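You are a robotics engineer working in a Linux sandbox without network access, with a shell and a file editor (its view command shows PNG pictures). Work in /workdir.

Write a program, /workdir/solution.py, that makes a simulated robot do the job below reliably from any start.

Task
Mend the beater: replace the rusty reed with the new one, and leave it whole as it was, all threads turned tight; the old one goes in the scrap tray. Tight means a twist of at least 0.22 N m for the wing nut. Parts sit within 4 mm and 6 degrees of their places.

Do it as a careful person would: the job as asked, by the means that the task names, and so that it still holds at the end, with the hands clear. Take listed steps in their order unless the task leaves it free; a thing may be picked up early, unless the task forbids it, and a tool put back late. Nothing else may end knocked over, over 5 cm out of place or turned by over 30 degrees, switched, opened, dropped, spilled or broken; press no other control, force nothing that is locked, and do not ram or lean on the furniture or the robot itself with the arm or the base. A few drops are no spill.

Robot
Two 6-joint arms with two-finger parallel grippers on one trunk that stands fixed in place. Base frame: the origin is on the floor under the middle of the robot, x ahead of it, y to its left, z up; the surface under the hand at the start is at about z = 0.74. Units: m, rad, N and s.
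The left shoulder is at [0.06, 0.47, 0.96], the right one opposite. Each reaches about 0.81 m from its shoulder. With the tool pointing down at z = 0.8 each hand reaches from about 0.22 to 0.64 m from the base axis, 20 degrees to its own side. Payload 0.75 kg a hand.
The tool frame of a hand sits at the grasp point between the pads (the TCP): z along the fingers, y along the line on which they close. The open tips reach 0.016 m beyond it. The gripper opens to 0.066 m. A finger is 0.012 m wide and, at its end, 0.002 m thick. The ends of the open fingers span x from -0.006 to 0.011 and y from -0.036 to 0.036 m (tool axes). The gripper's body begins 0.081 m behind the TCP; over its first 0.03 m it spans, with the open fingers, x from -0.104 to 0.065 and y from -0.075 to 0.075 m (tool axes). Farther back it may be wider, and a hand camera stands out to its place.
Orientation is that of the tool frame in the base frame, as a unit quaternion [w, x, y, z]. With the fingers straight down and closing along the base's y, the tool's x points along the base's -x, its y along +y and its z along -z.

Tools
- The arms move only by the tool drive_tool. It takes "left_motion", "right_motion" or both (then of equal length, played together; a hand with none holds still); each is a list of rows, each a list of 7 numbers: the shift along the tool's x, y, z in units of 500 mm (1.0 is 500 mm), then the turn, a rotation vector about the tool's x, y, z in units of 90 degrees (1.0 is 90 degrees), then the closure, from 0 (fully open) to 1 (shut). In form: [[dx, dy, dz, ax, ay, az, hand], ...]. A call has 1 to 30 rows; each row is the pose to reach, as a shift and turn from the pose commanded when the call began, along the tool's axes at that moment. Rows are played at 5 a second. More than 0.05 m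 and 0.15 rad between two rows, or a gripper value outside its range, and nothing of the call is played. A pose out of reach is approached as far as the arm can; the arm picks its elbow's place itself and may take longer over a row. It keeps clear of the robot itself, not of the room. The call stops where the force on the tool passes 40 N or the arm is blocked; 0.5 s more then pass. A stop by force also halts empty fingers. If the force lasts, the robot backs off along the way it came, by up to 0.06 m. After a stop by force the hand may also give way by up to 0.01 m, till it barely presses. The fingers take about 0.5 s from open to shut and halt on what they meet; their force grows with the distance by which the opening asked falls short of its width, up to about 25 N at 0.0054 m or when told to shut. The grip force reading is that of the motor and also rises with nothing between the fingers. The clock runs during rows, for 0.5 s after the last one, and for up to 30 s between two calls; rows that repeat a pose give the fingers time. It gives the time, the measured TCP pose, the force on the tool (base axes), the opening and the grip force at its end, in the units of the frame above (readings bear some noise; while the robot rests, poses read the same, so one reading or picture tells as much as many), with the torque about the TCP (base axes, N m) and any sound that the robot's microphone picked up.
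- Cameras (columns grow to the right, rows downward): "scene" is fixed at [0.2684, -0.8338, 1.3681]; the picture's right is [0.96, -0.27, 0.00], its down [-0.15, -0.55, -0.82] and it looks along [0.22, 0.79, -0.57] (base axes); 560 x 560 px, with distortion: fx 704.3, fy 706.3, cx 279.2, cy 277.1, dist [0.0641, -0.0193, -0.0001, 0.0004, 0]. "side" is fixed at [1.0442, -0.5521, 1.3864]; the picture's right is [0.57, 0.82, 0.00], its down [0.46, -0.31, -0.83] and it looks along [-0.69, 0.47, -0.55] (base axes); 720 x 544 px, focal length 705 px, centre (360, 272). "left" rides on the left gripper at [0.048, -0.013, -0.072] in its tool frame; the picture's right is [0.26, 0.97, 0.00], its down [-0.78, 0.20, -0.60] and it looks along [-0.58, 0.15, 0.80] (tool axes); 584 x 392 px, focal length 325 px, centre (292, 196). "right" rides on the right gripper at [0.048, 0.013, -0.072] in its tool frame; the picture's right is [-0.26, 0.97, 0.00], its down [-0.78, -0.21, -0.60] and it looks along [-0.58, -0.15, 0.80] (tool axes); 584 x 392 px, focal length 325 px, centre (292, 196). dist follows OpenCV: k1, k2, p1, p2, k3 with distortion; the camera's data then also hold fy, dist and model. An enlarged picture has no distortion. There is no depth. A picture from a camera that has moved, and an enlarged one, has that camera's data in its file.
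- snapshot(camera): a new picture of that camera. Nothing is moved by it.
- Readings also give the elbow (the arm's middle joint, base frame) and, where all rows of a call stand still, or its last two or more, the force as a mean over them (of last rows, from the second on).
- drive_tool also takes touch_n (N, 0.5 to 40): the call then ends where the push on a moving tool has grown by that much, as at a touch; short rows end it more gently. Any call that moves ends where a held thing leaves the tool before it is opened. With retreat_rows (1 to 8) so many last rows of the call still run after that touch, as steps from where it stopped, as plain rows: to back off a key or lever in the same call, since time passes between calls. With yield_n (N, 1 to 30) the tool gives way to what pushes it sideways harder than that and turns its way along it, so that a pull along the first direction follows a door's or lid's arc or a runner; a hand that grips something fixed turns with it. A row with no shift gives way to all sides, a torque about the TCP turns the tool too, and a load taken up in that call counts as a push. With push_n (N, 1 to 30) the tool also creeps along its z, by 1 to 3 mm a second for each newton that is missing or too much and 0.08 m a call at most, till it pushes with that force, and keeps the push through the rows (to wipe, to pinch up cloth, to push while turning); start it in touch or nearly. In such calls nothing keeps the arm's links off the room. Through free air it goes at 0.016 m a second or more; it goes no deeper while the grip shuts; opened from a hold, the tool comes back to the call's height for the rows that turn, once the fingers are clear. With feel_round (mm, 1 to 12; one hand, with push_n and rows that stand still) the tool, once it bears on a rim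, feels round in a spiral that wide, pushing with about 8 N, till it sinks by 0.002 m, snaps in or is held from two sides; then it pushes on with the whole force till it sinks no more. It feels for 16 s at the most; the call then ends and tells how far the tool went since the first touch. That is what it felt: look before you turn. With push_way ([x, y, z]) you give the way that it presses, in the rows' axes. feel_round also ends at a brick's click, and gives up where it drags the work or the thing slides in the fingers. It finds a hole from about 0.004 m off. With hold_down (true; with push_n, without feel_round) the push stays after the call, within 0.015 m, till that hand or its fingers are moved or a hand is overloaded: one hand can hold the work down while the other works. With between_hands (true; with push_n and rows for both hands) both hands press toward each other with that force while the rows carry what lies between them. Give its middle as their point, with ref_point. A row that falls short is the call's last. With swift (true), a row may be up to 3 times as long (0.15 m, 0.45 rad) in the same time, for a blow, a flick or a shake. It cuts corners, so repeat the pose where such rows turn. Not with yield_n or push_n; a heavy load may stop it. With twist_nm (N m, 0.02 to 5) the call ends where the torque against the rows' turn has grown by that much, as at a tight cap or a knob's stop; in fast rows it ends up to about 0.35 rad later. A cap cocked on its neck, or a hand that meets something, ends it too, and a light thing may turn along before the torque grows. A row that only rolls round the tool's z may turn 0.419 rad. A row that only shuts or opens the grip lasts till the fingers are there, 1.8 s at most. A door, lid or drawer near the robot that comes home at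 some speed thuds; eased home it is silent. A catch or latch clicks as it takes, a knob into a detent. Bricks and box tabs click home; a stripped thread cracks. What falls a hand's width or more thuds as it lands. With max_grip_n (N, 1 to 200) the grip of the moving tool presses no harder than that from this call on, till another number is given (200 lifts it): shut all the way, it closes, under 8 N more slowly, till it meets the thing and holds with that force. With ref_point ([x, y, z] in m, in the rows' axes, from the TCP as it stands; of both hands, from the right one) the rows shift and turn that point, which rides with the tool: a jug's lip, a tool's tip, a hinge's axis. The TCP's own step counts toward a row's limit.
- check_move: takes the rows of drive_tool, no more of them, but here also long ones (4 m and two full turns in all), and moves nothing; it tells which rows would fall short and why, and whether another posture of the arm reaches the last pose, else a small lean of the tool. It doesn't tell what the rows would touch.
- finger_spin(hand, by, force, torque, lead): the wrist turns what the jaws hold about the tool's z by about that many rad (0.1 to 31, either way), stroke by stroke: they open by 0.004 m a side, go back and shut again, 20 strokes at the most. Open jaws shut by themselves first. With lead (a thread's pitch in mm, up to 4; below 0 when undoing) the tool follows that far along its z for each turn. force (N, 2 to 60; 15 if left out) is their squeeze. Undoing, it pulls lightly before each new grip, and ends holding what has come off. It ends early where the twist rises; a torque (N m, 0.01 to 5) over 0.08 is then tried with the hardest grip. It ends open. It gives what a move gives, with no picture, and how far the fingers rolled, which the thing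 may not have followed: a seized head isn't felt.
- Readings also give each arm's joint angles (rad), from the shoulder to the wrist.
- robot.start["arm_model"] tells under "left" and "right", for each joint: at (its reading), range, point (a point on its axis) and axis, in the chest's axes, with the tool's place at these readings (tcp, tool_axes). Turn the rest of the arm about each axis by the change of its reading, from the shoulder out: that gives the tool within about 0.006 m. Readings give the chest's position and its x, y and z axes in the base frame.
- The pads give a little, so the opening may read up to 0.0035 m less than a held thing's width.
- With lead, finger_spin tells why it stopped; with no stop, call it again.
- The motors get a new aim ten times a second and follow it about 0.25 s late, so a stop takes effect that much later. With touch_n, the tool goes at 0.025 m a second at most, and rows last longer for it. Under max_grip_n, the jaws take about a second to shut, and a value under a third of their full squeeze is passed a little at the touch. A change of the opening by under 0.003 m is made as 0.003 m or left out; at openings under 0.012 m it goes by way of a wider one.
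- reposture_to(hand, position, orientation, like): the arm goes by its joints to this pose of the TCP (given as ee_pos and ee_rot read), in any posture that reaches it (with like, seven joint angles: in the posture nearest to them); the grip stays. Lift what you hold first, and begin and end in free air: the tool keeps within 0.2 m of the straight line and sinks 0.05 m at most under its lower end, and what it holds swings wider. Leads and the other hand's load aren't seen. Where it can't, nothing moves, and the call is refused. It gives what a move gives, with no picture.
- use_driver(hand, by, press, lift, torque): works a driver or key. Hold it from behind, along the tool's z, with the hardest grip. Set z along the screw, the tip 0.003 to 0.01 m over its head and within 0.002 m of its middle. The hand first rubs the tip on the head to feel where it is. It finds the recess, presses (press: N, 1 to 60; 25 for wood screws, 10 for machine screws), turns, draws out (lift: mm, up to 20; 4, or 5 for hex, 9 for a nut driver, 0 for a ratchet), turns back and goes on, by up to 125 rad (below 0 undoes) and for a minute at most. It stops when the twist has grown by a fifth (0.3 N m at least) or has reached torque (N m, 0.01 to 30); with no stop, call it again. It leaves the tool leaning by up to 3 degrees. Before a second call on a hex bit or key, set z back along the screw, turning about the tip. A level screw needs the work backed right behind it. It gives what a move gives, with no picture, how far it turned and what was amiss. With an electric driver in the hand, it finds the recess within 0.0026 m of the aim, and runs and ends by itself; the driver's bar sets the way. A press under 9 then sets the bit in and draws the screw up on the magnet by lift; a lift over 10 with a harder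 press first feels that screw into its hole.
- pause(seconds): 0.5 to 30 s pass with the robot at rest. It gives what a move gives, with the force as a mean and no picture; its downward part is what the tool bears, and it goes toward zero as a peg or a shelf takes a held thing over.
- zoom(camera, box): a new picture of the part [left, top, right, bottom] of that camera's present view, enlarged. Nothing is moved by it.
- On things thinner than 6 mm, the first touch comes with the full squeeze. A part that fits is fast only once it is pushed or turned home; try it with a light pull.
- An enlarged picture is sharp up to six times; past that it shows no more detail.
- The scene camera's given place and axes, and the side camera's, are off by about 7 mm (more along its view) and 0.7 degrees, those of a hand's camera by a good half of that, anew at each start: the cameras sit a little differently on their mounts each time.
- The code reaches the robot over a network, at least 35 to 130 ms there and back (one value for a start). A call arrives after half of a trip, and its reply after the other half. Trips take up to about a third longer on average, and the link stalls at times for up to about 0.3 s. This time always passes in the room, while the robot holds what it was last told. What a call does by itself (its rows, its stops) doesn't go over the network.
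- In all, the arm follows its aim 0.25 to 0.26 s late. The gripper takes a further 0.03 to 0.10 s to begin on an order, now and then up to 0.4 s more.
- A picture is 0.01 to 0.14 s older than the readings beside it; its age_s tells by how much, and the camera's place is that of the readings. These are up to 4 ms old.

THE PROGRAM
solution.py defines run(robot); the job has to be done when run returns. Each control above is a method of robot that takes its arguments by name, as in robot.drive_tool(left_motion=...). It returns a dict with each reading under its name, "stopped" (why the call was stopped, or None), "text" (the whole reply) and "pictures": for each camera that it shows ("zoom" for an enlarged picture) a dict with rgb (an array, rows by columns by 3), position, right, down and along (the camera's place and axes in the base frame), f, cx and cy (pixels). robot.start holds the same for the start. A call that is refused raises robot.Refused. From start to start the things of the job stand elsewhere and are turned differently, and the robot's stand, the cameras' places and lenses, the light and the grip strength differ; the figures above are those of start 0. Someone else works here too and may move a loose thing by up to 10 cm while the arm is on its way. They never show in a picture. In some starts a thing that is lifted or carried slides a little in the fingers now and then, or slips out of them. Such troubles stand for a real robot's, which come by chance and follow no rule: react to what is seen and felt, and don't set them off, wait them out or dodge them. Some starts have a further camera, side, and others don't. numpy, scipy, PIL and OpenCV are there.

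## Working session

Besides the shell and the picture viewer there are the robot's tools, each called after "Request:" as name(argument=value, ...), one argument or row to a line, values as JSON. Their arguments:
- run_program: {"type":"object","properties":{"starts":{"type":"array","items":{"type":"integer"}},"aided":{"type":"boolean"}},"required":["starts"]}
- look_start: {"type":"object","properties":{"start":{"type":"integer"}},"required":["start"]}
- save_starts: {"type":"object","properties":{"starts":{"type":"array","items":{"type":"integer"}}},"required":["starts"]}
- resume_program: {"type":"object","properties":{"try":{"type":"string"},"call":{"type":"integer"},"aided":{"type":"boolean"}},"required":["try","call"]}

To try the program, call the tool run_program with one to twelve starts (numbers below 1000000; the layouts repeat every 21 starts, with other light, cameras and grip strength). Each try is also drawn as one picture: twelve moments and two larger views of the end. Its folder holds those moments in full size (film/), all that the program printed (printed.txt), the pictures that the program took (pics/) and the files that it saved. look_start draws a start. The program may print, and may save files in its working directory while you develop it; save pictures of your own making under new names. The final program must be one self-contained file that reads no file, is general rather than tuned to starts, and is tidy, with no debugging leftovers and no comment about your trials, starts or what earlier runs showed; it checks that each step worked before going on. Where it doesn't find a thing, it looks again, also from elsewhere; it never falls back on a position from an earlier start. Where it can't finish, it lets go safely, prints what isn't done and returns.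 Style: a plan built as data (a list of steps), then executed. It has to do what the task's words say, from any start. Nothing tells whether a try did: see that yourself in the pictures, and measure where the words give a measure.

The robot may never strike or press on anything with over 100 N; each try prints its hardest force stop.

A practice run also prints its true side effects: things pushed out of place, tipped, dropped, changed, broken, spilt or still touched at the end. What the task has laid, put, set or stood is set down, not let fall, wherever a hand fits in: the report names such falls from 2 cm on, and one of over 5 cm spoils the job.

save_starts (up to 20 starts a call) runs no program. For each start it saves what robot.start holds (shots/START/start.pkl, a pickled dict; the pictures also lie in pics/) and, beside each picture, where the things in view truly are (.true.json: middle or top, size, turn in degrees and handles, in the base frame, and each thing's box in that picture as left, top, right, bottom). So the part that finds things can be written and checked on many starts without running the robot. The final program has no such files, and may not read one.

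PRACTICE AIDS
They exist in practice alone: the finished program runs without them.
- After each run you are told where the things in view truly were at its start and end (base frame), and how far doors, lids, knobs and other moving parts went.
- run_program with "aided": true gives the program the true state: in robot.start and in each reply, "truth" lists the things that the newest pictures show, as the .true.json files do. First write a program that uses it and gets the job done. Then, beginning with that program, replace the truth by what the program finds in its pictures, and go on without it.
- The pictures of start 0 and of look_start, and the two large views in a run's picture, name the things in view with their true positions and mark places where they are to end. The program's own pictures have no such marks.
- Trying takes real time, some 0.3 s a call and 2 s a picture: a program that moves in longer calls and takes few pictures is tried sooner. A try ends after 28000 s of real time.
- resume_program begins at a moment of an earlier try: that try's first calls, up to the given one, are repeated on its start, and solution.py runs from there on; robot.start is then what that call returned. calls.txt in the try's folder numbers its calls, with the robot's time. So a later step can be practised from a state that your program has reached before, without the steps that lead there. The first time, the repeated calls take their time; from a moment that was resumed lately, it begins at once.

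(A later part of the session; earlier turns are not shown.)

View /tmp/m.png

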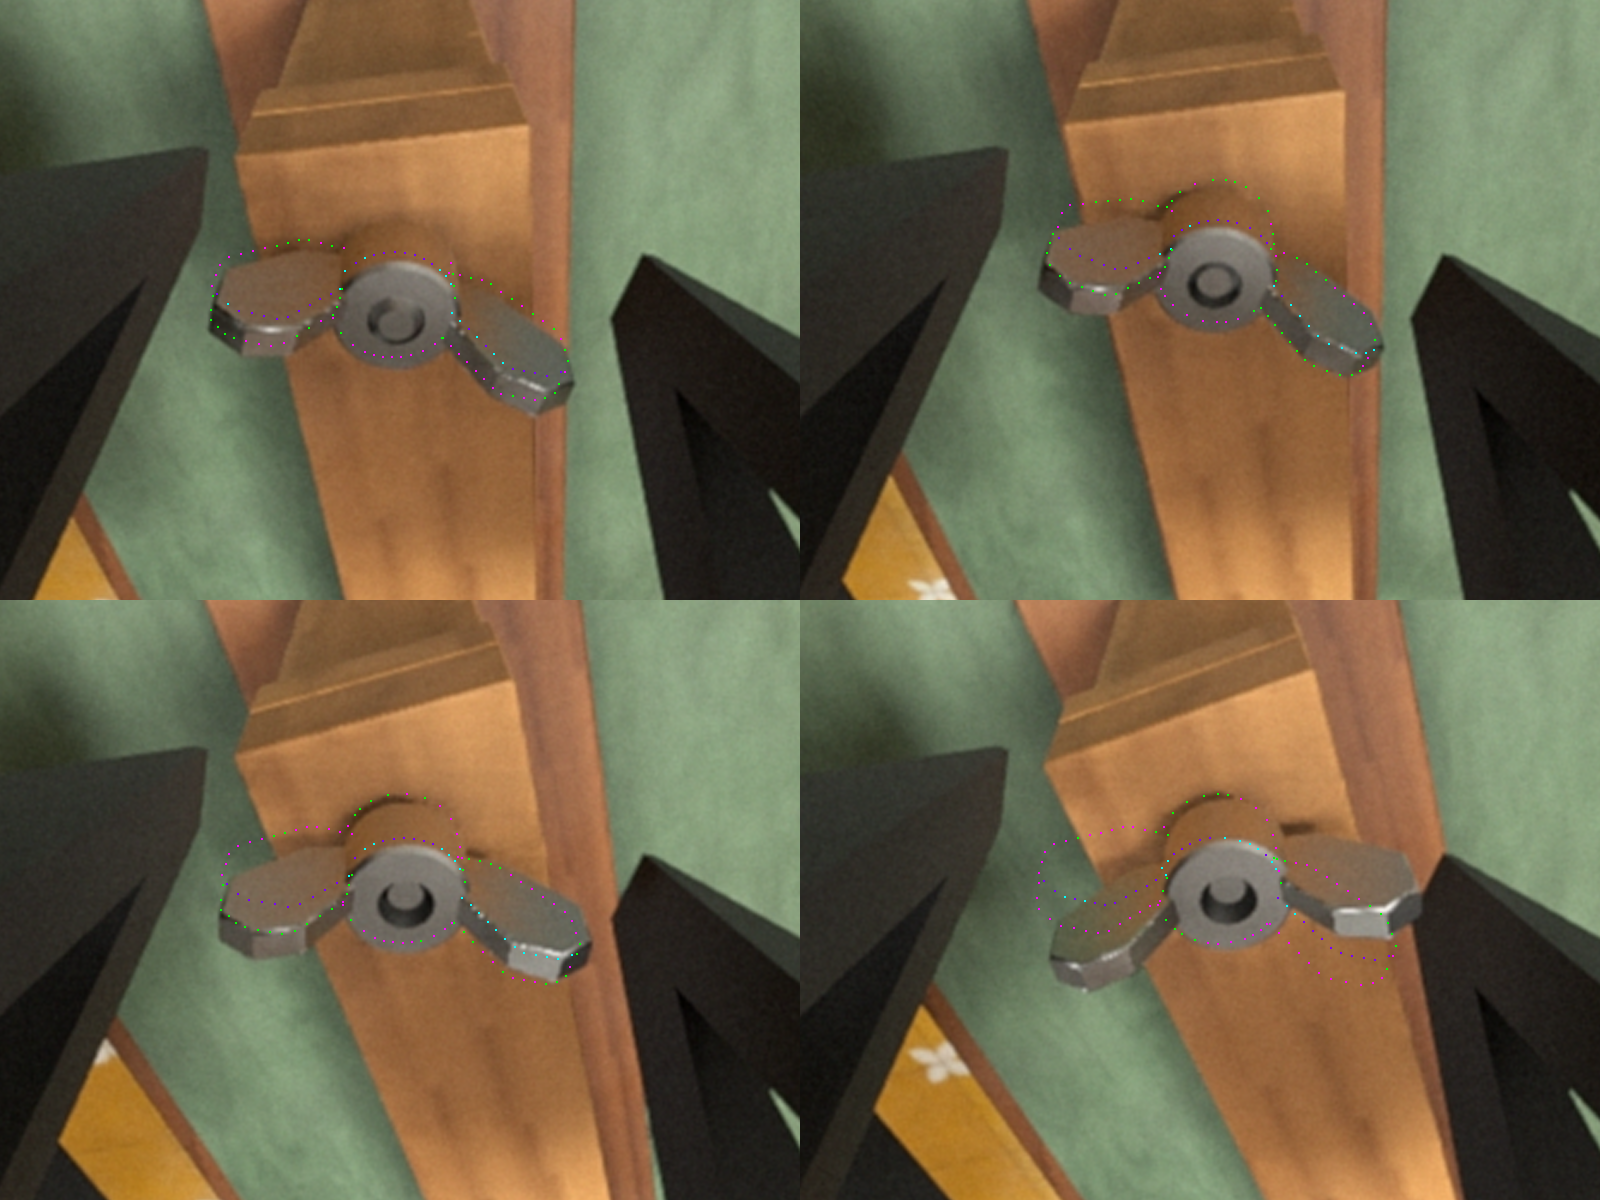

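```bash
cd /workdir && ls && wc -l src/* && cat src/a_geom.py src/b_shapes.py src/c_belief.py
```

```text
build.py
dev
mont.py
old
pics
runs
shots
solution.py
src
start0
summ.py
   90 src/a_geom.py
  109 src/b_shapes.py
   99 src/c_belief.py
  287 src/d_vision.py
  278 src/e_arm.py
  172 src/f_bench.py
  135 src/g_moves.py
  194 src/h_plans.py
  551 src/i_job.py
   42 src/z_run.py
 1957 total
import contextlib
import functools
import itertools

import cv2
import numpy as np
from scipy.linalg import block_diag
from scipy.spatial import ConvexHull
from scipy.spatial.transform import Rotation

MM = 1e-3
DEG = np.pi / 180
X, Y, Z = np.eye(3)


class Trouble(Exception):
    """A step did not work."""


# ---------------------------------------------------------------- poses

def turn(vector):
    return cv2.Rodrigues(np.array(vector, float))[0]


def turn_of(matrix):
    return Rotation.from_matrix(matrix[:3, :3]).as_rotvec()


def pose(place=(0, 0, 0), axes=None):
    result = np.eye(4)
    result[:3, 3] = place
    if axes is not None:
        result[:3, :3] = axes
    return result


def turned(vector):
    return pose(axes=turn(vector))


def flat(x, y, z, yaw):
    return pose((x, y, z), turn(Z * yaw))


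def inv(p):
    return pose(-p[:3, :3].T @ p[:3, 3], p[:3, :3].T)


def at(p, points):
    return np.asarray(points, float) @ p[:3, :3].T + p[:3, 3]


def nudged(p, step):
    """The pose shifted by step[:3] and turned about its own origin by step[3:] (outer axes)."""
    return pose(p[:3, 3] + step[:3], turn(step[3:]) @ p[:3, :3])


def gap(a, b):
    """The step that takes pose a to pose b."""
    return np.r_[b[:3, 3] - a[:3, 3], turn_of(b[:3, :3] @ a[:3, :3].T)]


def raised(p, height):
    return pose(Z * height) @ p


def yaw_of(p):
    return np.arctan2(p[1, 0], p[0, 0])


def tilt_of(p):
    return np.arccos(np.clip(p[2, 2], -1, 1))


def wrapped(angle, period=2 * np.pi):
    return (angle + period / 2) % period - period / 2


def norm(v):
    return float(np.linalg.norm(v))


def unit(v):
    return v / np.maximum(np.linalg.norm(v, axis=-1, keepdims=True), 1e-12)


def doubts(across=0.0, up=0.0, tilt=0.0, yaw=0.0):
    """Standard deviations of a pose, from mm and degrees."""
    return np.array([across * MM, across * MM, up * MM, tilt * DEG, tilt * DEG, yaw * DEG])


# ---------------------------------------------------------------- shapes

class Part:
    """A convex piece: its planes, dots along its edges and, if it has a colour to be known by, those edges."""

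    def __init__(self, corners, colour=None, rounding=0.0):
        self.corners = np.asarray(corners, float) * MM
        self.colour, self.rounding = colour, rounding * MM
        hull = ConvexHull(self.corners)
        self.planes = np.unique(hull.equations.round(6), axis=0)
        edges = []
        for i, others in enumerate(hull.neighbors):
            for j in others:
                n1, n2 = hull.equations[i, :3], hull.equations[j, :3]
                if i < j and n1 @ n2 < 0.999:
                    a, b = set(hull.simplices[i]) & set(hull.simplices[j])
                    edges.append([self.corners[a], self.corners[b], n1, n2])
        self.edges = np.reshape(edges if colour else [], (-1, 4, 3))
        dots = np.concatenate([np.linspace(a, b, min(int(norm(b - a) / 0.018), 20) + 2) for a, b, _, _ in edges])
        self.dots = dots[np.unique((dots / 0.004).round(), axis=0, return_index=True)[1]]


class Solids:
    """Shapes at their poses, gathered to measure the room round them."""

    def __init__(self, solids):
        parts = [(part, where, back) for shape, where in solids for back in [inv(where)] for part in shape]
        self.planes = np.concatenate([part.planes @ back for part, _, back in parts])
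        self.firsts = np.cumsum([0] + [len(part.planes) for part, _, _ in parts[:-1]])
        self.dots = np.concatenate([at(where, part.dots) for part, where, _ in parts])
        self.low, self.high = self.dots.min(axis=0) - 0.04, self.dots.max(axis=0) + 0.04

    def distance(self, points):
        heights = self.planes[:, :3] @ points.T + self.planes[:, 3:]
        return np.maximum.reduceat(heights, self.firsts).min(initial=0.04)

    def room(self, other):
        """At least so far apart are the two; below zero they overlap."""
        return min(a.distance(b.dots[np.all((b.dots > a.low) & (b.dots < a.high), axis=1)])
                   for a, b in ((self, other), (other, self)))


def box(xs, ys, zs, colour=None, rounding=0.0):
    """A box from its spans in mm; a single number stands for plus and minus that much."""
    spans = [(-s, s) if np.isscalar(s) else s for s in (xs, ys, zs)]
    return Part(list(itertools.product(*spans)), colour, rounding)


def rod(y, *rings):
    """A round piece of metal, from the radius and the height of each of its rings."""
    angles = np.linspace(0, 2 * np.pi, 20, endpoint=False)
    return Part([(radius * np.cos(a), y + radius * np.sin(a), z) for a in angles for radius, z in rings], "metal")


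def bar(low, high, colour):
    """One of a reed's two long bars, with its chamfers."""
    outline = [(6, low + 2), (6, high - 2), (4, high), (4, low)]
    return Part([(s * x, y, z) for x, z in outline for s in (-1, 1) for y in (-114, 114)], colour)


def reed_shape(colour):
    return [bar(0, 14, colour), bar(76, 90, colour), box(2, 112, (14, 76))]


def wing(side):
    outline = [(6, 3), (11.7, 3), (20, 11.5), (20, 18.1), (17.3, 20.9), (12.1, 20.9), (6, 11.7)]
    return Part([(x, side * y, z) for y, z in outline for x in (-1.9, 1.9)], "metal", 0.4)


def by_rim(part):
    """The part, to be known by its top edges alone."""
    part.edges = part.edges[part.edges[:, :2, 2].min(axis=1) == part.corners[:, 2].max()]
    return part


def leaflet(foot, ys):
    return Part([(foot + x, y, z) for x, z in ((0, 0), (195, 275), (350, 275), (350, 0)) for y in ys])


def finger(side):
    """A finger in the tool's frame, with the hand shut."""
    def blade(*sections):
        return [(x, side * y, z) for xs, ys, z in sections for x in xs for y in ys]
    tip, middle = ((-1.4, 8.6), (-0.4, 1.1), 15.4), ((-15.2, 16.4), (3.2, 18.9), -25)
    return [Part(blade(tip, middle), "dark"), Part(blade(middle, ((-24, 26), (3, 27), -42), ((-24, 26), (3, 27), -70)))]


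# The things of the job have their origin under their middle, y along their length and z up.
FRAME = [box(45, 150.2, (0, 16.3), "wood", 1.8),
         box(17, 116, (16, 42.5), "wood", 0.6),
         box(17, (116, 142), (16, 111), "wood", 0.8),
         box(17, (-142, -116), (16, 111), "wood", 0.8),
         *(rod(y, (3, 111), (3, 145.3), (2.1, 147)) for y in (129, -129))]
CAP = [box(17, 146, (0, 24), "wood", 0.5)]
NUT = [rod(0, (7.3, 0), (7.3, 11)), wing(1), wing(-1)]
BLOCK = [box(28, 70, (0, 10), "wood", 1), box(18.5, 70, (10, 28), "wood", 0.6)]
TRAY = [by_rim(box(62.5, 135, (0, 25), "grey", 1))]

PALM = [box(25, 76, (-100, -72)), box(45, 38, (-215, -81)), box((-105, 66), 26, (-150, -81)),
        box((30, 68), 34, (-100, -62))]
LINKS = {1: [box((-35, 85), 45, (0, 335))], 2: [box(35, 40, (-30, 325))]}

# Room that the arms leave alone, from the table's top: the table and the robot's own stand, and,
# from where the beater is found, the leaflets that lean back behind it and the other work beyond the tray.
FURNITURE = [box((100, 1200), 1000, (-100, 0)), box((-250, 175), 620, (0, 97)), box((-250, -70), 70, (0, 800))]
NEIGHBOURS = [leaflet(105, (-400, 175)), leaflet(180, (175, 900)),
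              box((-100, 300), (437, 900), (0, 140)), box((-260, 300), (415, 900), (0, 25))]


# ---------------------------------------------------------------- what is known, and how well

class Belief:
    """One Gaussian over the errors of all poses: arms, cameras and things."""

    def __init__(self):
        self.things, self.cov = [], np.zeros((0, 0))

    def add(self, thing, doubt):
        thing.slot = slice(len(self.cov), len(self.cov) + len(doubt))
        self.cov = block_diag(self.cov, np.diag(np.square(doubt)))
        self.things.append(thing)

    def state(self):
        return [thing.value for thing in self.things], self.cov.copy()

    def restore(self, state, step=None):
        """Go back to an earlier state, and on from it by a step."""
        for thing, value in zip(self.things, state[0]):
            thing.value = value if step is None else thing.stepped(value, step[thing.slot])
        self.cov = state[1].copy()

    def measure(self, rates, change, doubt):
        """Take in that what changes with the errors at these rates has to change by so much."""
        gain = self.cov @ rates.T @ np.linalg.inv(rates @ self.cov @ rates.T + np.diag(np.square(doubt) + 1e-14))
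        self.restore((self.state()[0], self.cov - gain @ rates @ self.cov), gain @ change)


class Thing:
    """A shape at an uncertain pose (its value) on the parent that carries it."""

    def __init__(self, belief, name, shape=(), parent=None, value=np.eye(4), doubt=np.zeros(6)):
        self.belief, self.name, self.shape, self.parent, self.value = belief, name, shape, parent, value
        self.found = True
        belief.add(self, doubt)

    stepped = staticmethod(nudged)

    @property
    def pose(self):
        return self.parent.pose @ self.value if self.parent else self.value

    def own_rates(self):
        axes = self.parent.pose[:3, :3] if self.parent else np.eye(3)
        return np.block([[axes, np.cross(self.pose[:3, 3], axes.T).T], [0 * axes, axes]])

    def rates(self):
        """How it shifts (taken at the base's origin) and turns with each error."""
        rates = self.parent.rates() if self.parent else np.zeros((6, len(self.belief.cov)))
        rates[:, self.slot] = self.own_rates()
        return rates

    def rates_from(self, other):
        """The same as seen from another thing, with the shift taken at its own origin."""
        rates = self.rates() - other.rates()
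        rates[:3] -= np.cross(self.pose[:3, 3], rates[3:].T).T
        return rates

    def spread_from(self, other):
        rates = self.rates_from(other)
        return np.sqrt(np.abs(np.diag(rates @ self.belief.cov @ rates.T)))

    def hang_on(self, parent):
        """From now on it rides with this parent."""
        rates, value = self.rates(), inv(parent.pose) @ self.pose
        self.parent, self.value = parent, value
        change = np.eye(len(self.belief.cov))
        change[self.slot] = np.linalg.solve(self.own_rates(), rates - parent.rates())
        self.belief.cov = change @ self.belief.cov @ change.T

    def loosen(self, doubt, pivot=None):
        """It may have shifted and turned by so much, about its origin or a point of its parent."""
        root = np.diag(doubt)
        if pivot is not None:
            root[:3] += np.cross(root[3:].T, self.value[:3, 3] - pivot).T
        self.belief.cov[self.slot, self.slot] += root @ root.T

    def loosen_along_z(self, doubt):
        shift = np.r_[self.value[:3, 2] * doubt, 0, 0, 0]
        self.belief.cov[self.slot, self.slot] += np.outer(shift, shift)

    def place(self, value, doubt, parent=None):
        """Forget where it was: it is now at this pose on its parent."""
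        self.parent, self.value = parent or self.parent, value
        self.belief.cov[self.slot] = self.belief.cov[:, self.slot] = 0
        self.loosen(doubt)

    def pin(self, value, doubt):
        """Take it as measured that it is at this pose on its parent; inf leaves a direction open."""
        known = np.isfinite(doubt)
        self.belief.measure(np.eye(len(self.belief.cov))[self.slot][known], gap(self.value, value)[known], doubt[known])

    def solids(self):
        return [(self.shape, self.pose)] if self.shape and self.found else []

    def rides_on(self, other):
        return self is other or bool(self.parent and self.parent.rides_on(other))
```

```bash
cd /workdir && cat src/d_vision.py
```

```text
# ---------------------------------------------------------------- seeing

def likeness(colour, rgb):
    """From 0 to 1: how well pixel values go with a colour's name."""
    r, g, b = np.moveaxis(np.log(np.asarray(rgb, np.float32) + 6), -1, 0)
    green = np.minimum(g - r, g - b + 0.04)
    measure = {"wood": lambda: np.minimum((r - g) / 0.12, (r - 3.6) / 0.3),
               "blue": lambda: (b - r - 0.2) / 0.3,
               "mat": lambda: green / 0.1,
               "metal": lambda: 1.3 - green / 0.1,
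               "grey": lambda: np.minimum(1.3 - green / 0.1, 2 - np.abs(r - b) / 0.2),
               "dark": lambda: (4.5 - np.maximum(np.maximum(r, g), b)) / 0.3}[colour]()
    return np.clip(measure, 0, 1)


def blocked(eye, points, solids, swell=0.0):
    """Which of the sight lines from the eye to the points pass through one of the solids."""
    hit = np.zeros(len(points), bool)
    for shape, where in solids:
        own_eye, ways = (eye - where[:3, 3]) @ where[:3, :3], (points - eye) @ where[:3, :3]
        for part in shape:
            start = part.planes[:, :3] @ own_eye + part.planes[:, 3] - swell
            rate = ways @ part.planes[:, :3].T
            rate[np.abs(rate) < 1e-9] = 1e-9
            share = -start / rate
            enter = np.where(rate < 0, share, 0).max(axis=1).clip(0)
            leave = np.where(rate > 0, share, 1).min(axis=1).clip(None, 1)
            hit |= enter < leave
    return hit


class View:
    """A picture, free of distortion, and the camera that took it."""

    def __init__(self, picture, camera):
        self.camera = camera
        self.focal = np.array([picture["f"], picture.get("fy", picture["f"])], float)
        self.centre = np.array([picture["cx"], picture["cy"]], float)
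        rgb = np.ascontiguousarray(picture["rgb"])
        if np.any(picture.get("dist", 0)):
            lens = np.array([[self.focal[0], 0, self.centre[0]], [0, self.focal[1], self.centre[1]], [0, 0, 1]])
            rgb = cv2.undistort(rgb, lens, np.asarray(picture["dist"], float))
        self.centre -= 0.5
        self.rgb = rgb.astype(np.float32)
        self.size = np.array(rgb.shape[1::-1])
        self.blurred = {}

    def pixels(self, points, eye=None):
        local = at(inv(self.camera.pose if eye is None else eye), points)
        return local[..., :2] / np.maximum(local[..., 2:], 1e-3) * self.focal + self.centre

    def inside(self, pixels, margin=3):
        return np.all((pixels > margin) & (pixels < self.size - 1 - margin), axis=-1)

    def read(self, pixels, image=None):
        grid = pixels.reshape(len(pixels), -1, 2).astype(np.float32)
        image = self.rgb if image is None else image
        values = cv2.remap(image, grid, None, cv2.INTER_LINEAR, borderMode=cv2.BORDER_CONSTANT)
        return values.reshape(pixels.shape[:-1] + image.shape[2:])

    def tint(self, colour, blur):
        """The blurred likeness of the picture to a colour and to the mat."""
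        if (colour, blur) not in self.blurred:
            both = np.dstack([likeness(colour, self.rgb), likeness("mat", self.rgb)])
            self.blurred[colour, blur] = cv2.GaussianBlur(both, (0, 0), blur * 0.6)
        return self.blurred[colour, blur]

    def hidden(self, points, margin=0.0):
        """Which of the points the robot or a thing hides from the camera."""
        eye = self.camera.pose[:3, 3]
        things = [thing for thing in self.camera.belief.things if thing is not self.camera.parent]
        rough = [solid for thing in things if thing.name in ROBOT_PARTS for solid in thing.solids()]
        fine = [solid for thing in things if thing.name not in ROBOT_PARTS for solid in thing.solids()]
        return blocked(eye, points, rough, margin) | blocked(eye, points, fine, -0.1 * MM)


ROBOT_PARTS, FEWEST_MARKS = ("left", "right", "finger"), 15


class Marks:
    """Points on those edges of a thing that a view should show."""

    def __init__(self, view, thing, spacing=5, anywhere=False):
        self.view, self.thing = view, thing
        where = thing.pose
        eye = at(inv(where), view.camera.pose[:3, 3])
        a, b, n1, n2 = np.moveaxis(np.concatenate([part.edges for part in thing.shape]), 1, 0)
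        part = np.concatenate([[i] * len(p.edges) for i, p in enumerate(thing.shape)]).astype(int)
        front1, front2 = (np.sum(unit(eye - a) * n, axis=1) for n in (n1, n2))
        outline = (front1 > 0) != (front2 > 0)
        crease = (np.minimum(front1, front2) > 0.12) & (np.sum(n1 * n2, axis=1) < 0.5)
        along, out = unit(b - a), unit(n1 + n2)
        side = unit(np.cross(along, eye - a))
        side *= np.sign(np.sum(side * out, axis=1))[:, None]
        inset = np.array([p.rounding for p in thing.shape])[part, None] * (
            np.where(outline[:, None], side, out) - n1 - n2)
        length = np.linalg.norm(unit(a - eye) - unit(b - eye), axis=1) * view.focal[0] * (outline | crease)
        counts = np.diff(np.cumsum(np.minimum(length / spacing, 100)).astype(int), prepend=0)
        edge = np.repeat(np.arange(len(a)), counts)
        share = (np.arange(len(edge)) - (np.cumsum(counts) - counts)[edge] + 0.5) / counts[edge]
        points = (a + inset)[edge] + (b - a)[edge] * share[:, None]
        probes = at(where, points + out[edge] * MM)
        if anywhere:
            keep = ~blocked(view.camera.pose[:3, 3], probes, [(thing.shape, where)], -0.1 * MM)
        else:
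            keep = view.inside(view.pixels(probes), 5)
            keep[keep] = ~view.hidden(probes[keep], 0 if thing.name == "finger" else 0.7 * MM)
        self.edge, self.points, self.count = edge[keep], points[keep], int(keep.sum())
        self.along, self.side, self.outline = along[self.edge], side[self.edge], outline[self.edge]
        self.colours = np.array([p.colour for p in thing.shape])[part[self.edge]]
        self.lengthwise = np.abs(self.along[:, 1]) > 0.9
        eye, beside = view.camera.pose[:3, 3], at(where, self.points + 2.5 * MM * self.side)
        behind = [solid for other in view.camera.belief.things for solid in other.solids()
                  if other.shape[0].colour == thing.shape[0].colour]
        self.stark = self.outline & ~blocked(eye, eye + 3 * (beside - eye), behind)

    def lay(self):
        """Their pixels, with unit steps along the edge and outward across it."""
        steps = np.stack([0 * self.along, self.along, self.side]) * 1e-4
        here, ahead, out = self.view.pixels(at(self.thing.pose, self.points + steps))
        tangent = unit(ahead - here)
        normal = tangent[:, ::-1] * (1, -1)
        return here, tangent, normal * np.sign(np.sum(normal * (out - here), axis=1))[:, None]

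    def match(self, reach):
        """Look for each point's edge in the picture, up to so many pixels across it."""
        here, tangent, self.normal = self.lay()
        steps = np.arange(-reach - 4, reach + 4.1, 0.5)
        grid = (here[:, None, None] + self.normal[:, None, None] * steps[:, None, None]
                + tangent[:, None, None] * np.array([-2, -0.7, 0.7, 2])[:, None])
        profile = self.view.read(np.clip(grid, 0, self.view.size - 1)).mean(axis=2)
        smooth = cv2.GaussianBlur(profile, (5, 1), 1.0)
        slope = np.linalg.norm(smooth[:, 9:-7] - smooth[:, 7:-9], axis=2)
        inner, outer = profile[:, 3:-13], profile[:, 13:-3]
        strength = np.linalg.norm(np.log(inner + 12) - np.log(outer + 12), axis=2)
        worth = np.minimum(slope / 8, 1) * (0.3 + np.tanh(strength / 0.4)) * (1 + slope / 200)
        for colour in set(self.colours):
            mine = self.colours == colour
            anyway = 0.7 if colour == "metal" else 0.05       # metal mirrors what is round it
            worth[mine] *= anyway + (1 - anyway) * likeness(colour, inner[mine])
            rim = mine & self.outline
            if colour in ("wood", "blue"):
                worth[rim] *= 1 - 0.5 * likeness(colour, outer[rim])
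            if colour == "grey":
                worth[rim] *= 0.15 + 0.85 * likeness("mat", outer[rim])
        peak = (slope[:, 1:-1] >= slope[:, :-2]) & (slope[:, 1:-1] > slope[:, 2:])
        worth = worth[:, 1:-1] * peak
        best = np.argmax(worth * np.exp(-0.5 * (steps[9:-9] / (0.8 * reach)) ** 2), axis=1)
        row = np.arange(self.count)
        low, top, high = (slope[row, best + k] for k in range(3))
        offset = steps[9:-9][best] + 0.25 * np.clip((low - high) / np.minimum(low - 2 * top + high, -1e-6), -1, 1)
        self.target = here + self.normal * offset[:, None]
        self.worth = np.clip(worth[row, best] - 0.1, 0, 1)
        self.bare = likeness("mat", profile[:, len(steps) // 2 - 7]) * (self.colours != "metal")

    def misfit(self):
        """Pixels by which the points miss their edges, how that changes with the thing's pose, and their weights."""
        camera, where = self.view.camera.pose, self.thing.pose
        points = at(where, self.points)
        local = at(inv(camera), points)
        miss = np.sum((self.view.pixels(points) - self.target) * self.normal, axis=1)
        across = self.normal * self.view.focal / local[:, 2:]
        rate = np.c_[across, -np.sum(across * local[:, :2], axis=1) / local[:, 2]] @ camera[:3, :3].T
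        self.per_mm = self.view.focal[0] / local[:, 2] * MM
        shared = np.bincount(self.edge)[self.edge] * (0.2 ** 2 + (0.15 * self.per_mm) ** 2) / 2
        weight = self.worth * np.where(self.outline, 1, 0.5) / (0.5 ** 2 + shared)
        return miss, np.c_[rate, np.cross(points - where[:3, 3], rate)], weight

    def votes(self):
        """For each point of the outline, how it speaks for the fit or against it: most where the mat shows instead."""
        miss = self.misfit()[0]
        hit = (np.abs(miss) < np.maximum(1.2, 0.5 * self.per_mm)) & (self.worth > 0.15)
        doubtful = np.where(self.colours == "metal", 0.8, 0.55)
        return (np.where(hit, 1, -doubtful - self.bare) * np.where(self.stark, 1, 0.5))[self.outline]


def say_of(marks):
    """Weights for the points of outlines: the few on a long thing's ends count for more than those on its sides."""
    lengthwise = np.concatenate([m.lengthwise[m.outline] for m in marks] + [[]]) > 0
    say = np.where(lengthwise, 1, np.clip(0.7 * lengthwise.sum() / max((~lengthwise).sum(), 1), 1, 4))
    return say * len(say) / max(say.sum(), 1)


class Sighting:
    """The belief as it would be if these things show in the view near where a step of the errors takes them."""

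    def __init__(self, view, things, step, reach):
        belief = view.camera.belief
        before = belief.state()
        self.marks, self.surprise, cov = [], 0.0, before[1]
        for reach in [r for r in (12, 8, 5) if r < reach + 2] + [4, 3, 2.5]:
            belief.restore(before, step)
            self.marks = [marks for marks in (Marks(view, thing) for thing in things) if marks.count]
            for marks in self.marks:
                marks.match(reach)
            for _ in range(3 if self.marks else 0):
                info, pull = np.zeros_like(cov), np.zeros(len(cov))
                for marks in self.marks:
                    miss, rate, weight = marks.misfit()
                    weight *= np.where(marks.stark | (reach < 5), 1, 0.05) / (1 + (miss / (0.3 * reach)) ** 2) ** 2
                    rates = marks.thing.rates_from(view.camera)
                    info += rates.T @ (rate.T * weight @ rate) @ rates
                    pull -= rates.T @ (rate.T @ (miss * weight))
                keep = np.linalg.inv(np.eye(len(cov)) + info @ before[1])
                force = keep @ (info @ step + pull)
                step, cov = before[1] @ force, before[1] @ keep
                self.surprise = float(step @ force)
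                belief.restore(before, step)
        votes = np.concatenate([marks.votes() for marks in self.marks] + [[]]) * say_of(self.marks)
        self.count, self.share = len(votes), votes.clip(0).sum() / max(np.abs(votes).sum(), 1)
        self.score = votes.sum() - 0.5 * self.surprise
        self.step, self.state = step, (belief.state()[0], (cov + cov.T) / 2)
        belief.restore(before)

    def is_good(self, need):
        return self.count >= FEWEST_MARKS and self.share >= need and self.surprise < 45


def in_view(view, things):
    """Whether enough of these things should show in the view."""
    return sum(Marks(view, thing).outline.sum() for thing in things) >= FEWEST_MARKS


def guesses(view, things, keep=6):
    """Steps of the errors to begin a fit from: none, and where that is too unsure, the best by the colours."""
    cov, pivot = view.camera.belief.cov, things[0].pose[:3, 3]
    found = [(np.zeros(len(cov)), 3.0)]
    marks = [m for m in (Marks(view, thing, 4, anywhere=True) for thing in things) if m.outline.any()]
    if not marks:
        return found
    rates = things[0].rates_from(view.camera)
    spread = rates @ cov @ rates.T + 1e-12 * np.eye(6)
    root, chance = np.linalg.cholesky(spread), np.random.default_rng(0)
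    slide = unit(np.linalg.solve(root, np.r_[things[0].pose[:3, 1], 0, 0, 0]))
    points = np.concatenate([at(m.thing.pose, m.points[m.outline]) for m in marks])
    normals = np.concatenate([m.lay()[2][m.outline] for m in marks])
    colours = np.concatenate([m.colours[m.outline] for m in marks])
    odds = say_of(marks) * (0.15 + view.inside(view.pixels(points), -20))
    some = chance.choice(len(points), 100, p=odds / odds.sum())
    points, normals, colours = points[some], normals[some], colours[some]

    def pixels(draws):
        steps = draws @ root.T
        axes = Rotation.from_rotvec(steps[:, 3:]).as_matrix()
        return view.pixels((points - pivot) @ axes.transpose(0, 2, 1) + pivot + steps[:, None, :3])

    def rated(draws, blur):
        here, score = pixels(draws), -0.15 * np.sum(draws ** 2, axis=1)
        for colour in set(colours):
            mine, image = colours == colour, view.tint(colour, blur)
            inner, outer = (view.read(here[:, mine] + s * blur * normals[mine], image) for s in (-1, 1))
            score += np.sum(inner[..., 0] * (1.05 - outer[..., 0] + 0.6 * outer[..., 1]) - 0.5 * inner[..., 1], axis=1)
        return here, score

    draws = chance.normal(size=(40, 6))
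    unsure = np.median(np.linalg.norm(pixels(draws) - pixels(0 * draws[:1]), axis=2))
    found = [(np.zeros(len(cov)), float(np.clip(2.5 * unsure, 3, 8)))]
    if unsure < 2.5:
        return found
    size = np.ptp(view.pixels(points), axis=0).max()
    blur = int(np.clip(min(unsure / 3, size / 6), 2, 12))
    draws = 1.25 * chance.normal(size=(int(np.clip(150 * (unsure / blur) ** 2, 600, 6000)), 6))
    here, score = rated(draws, blur)
    for _ in range(keep):
        best = np.argmax(score)
        score[np.abs(here - here[best]).mean(axis=(1, 2)) < 1.5 * blur] = -np.inf
        draw = draws[best]
        for fine in np.maximum(blur // np.array([1, 1, 2, 2, 3, 12]), 2):
            for near in (chance.normal(size=(200, 6)) * min(1.2 * fine / unsure, 0.6), np.outer(np.linspace(-4, 4, 81), slide)):
                near = draw + np.r_[near, np.zeros((1, 6))]
                draw = near[np.argmax(rated(near, fine)[1])]
        found.append((cov @ rates.T @ np.linalg.solve(spread, root @ draw), 12))
    return found


def sight(view, things):
    """The best sighting of things that belong together; a poor one is tried again, shifted along their length."""
    best = max((Sighting(view, things, step, reach) for step, reach in guesses(view, things)), key=lambda s: s.score)
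    cov, rates = view.camera.belief.cov, things[0].pose[:3, 1] @ things[0].rates_from(view.camera)[:3]
    spread = np.sqrt(rates @ cov @ rates)
    if 0.5 < best.share < 0.9 and spread > 0.8 * MM:
        shifts = np.array([-3, -2, -1, 1, 2, 3]) * min(spread, 2.5 * MM)
        others = [Sighting(view, things, best.step + cov @ rates * shift / spread ** 2, 4) for shift in shifts]
        best = max([best] + others, key=lambda s: s.score)
    return best
```

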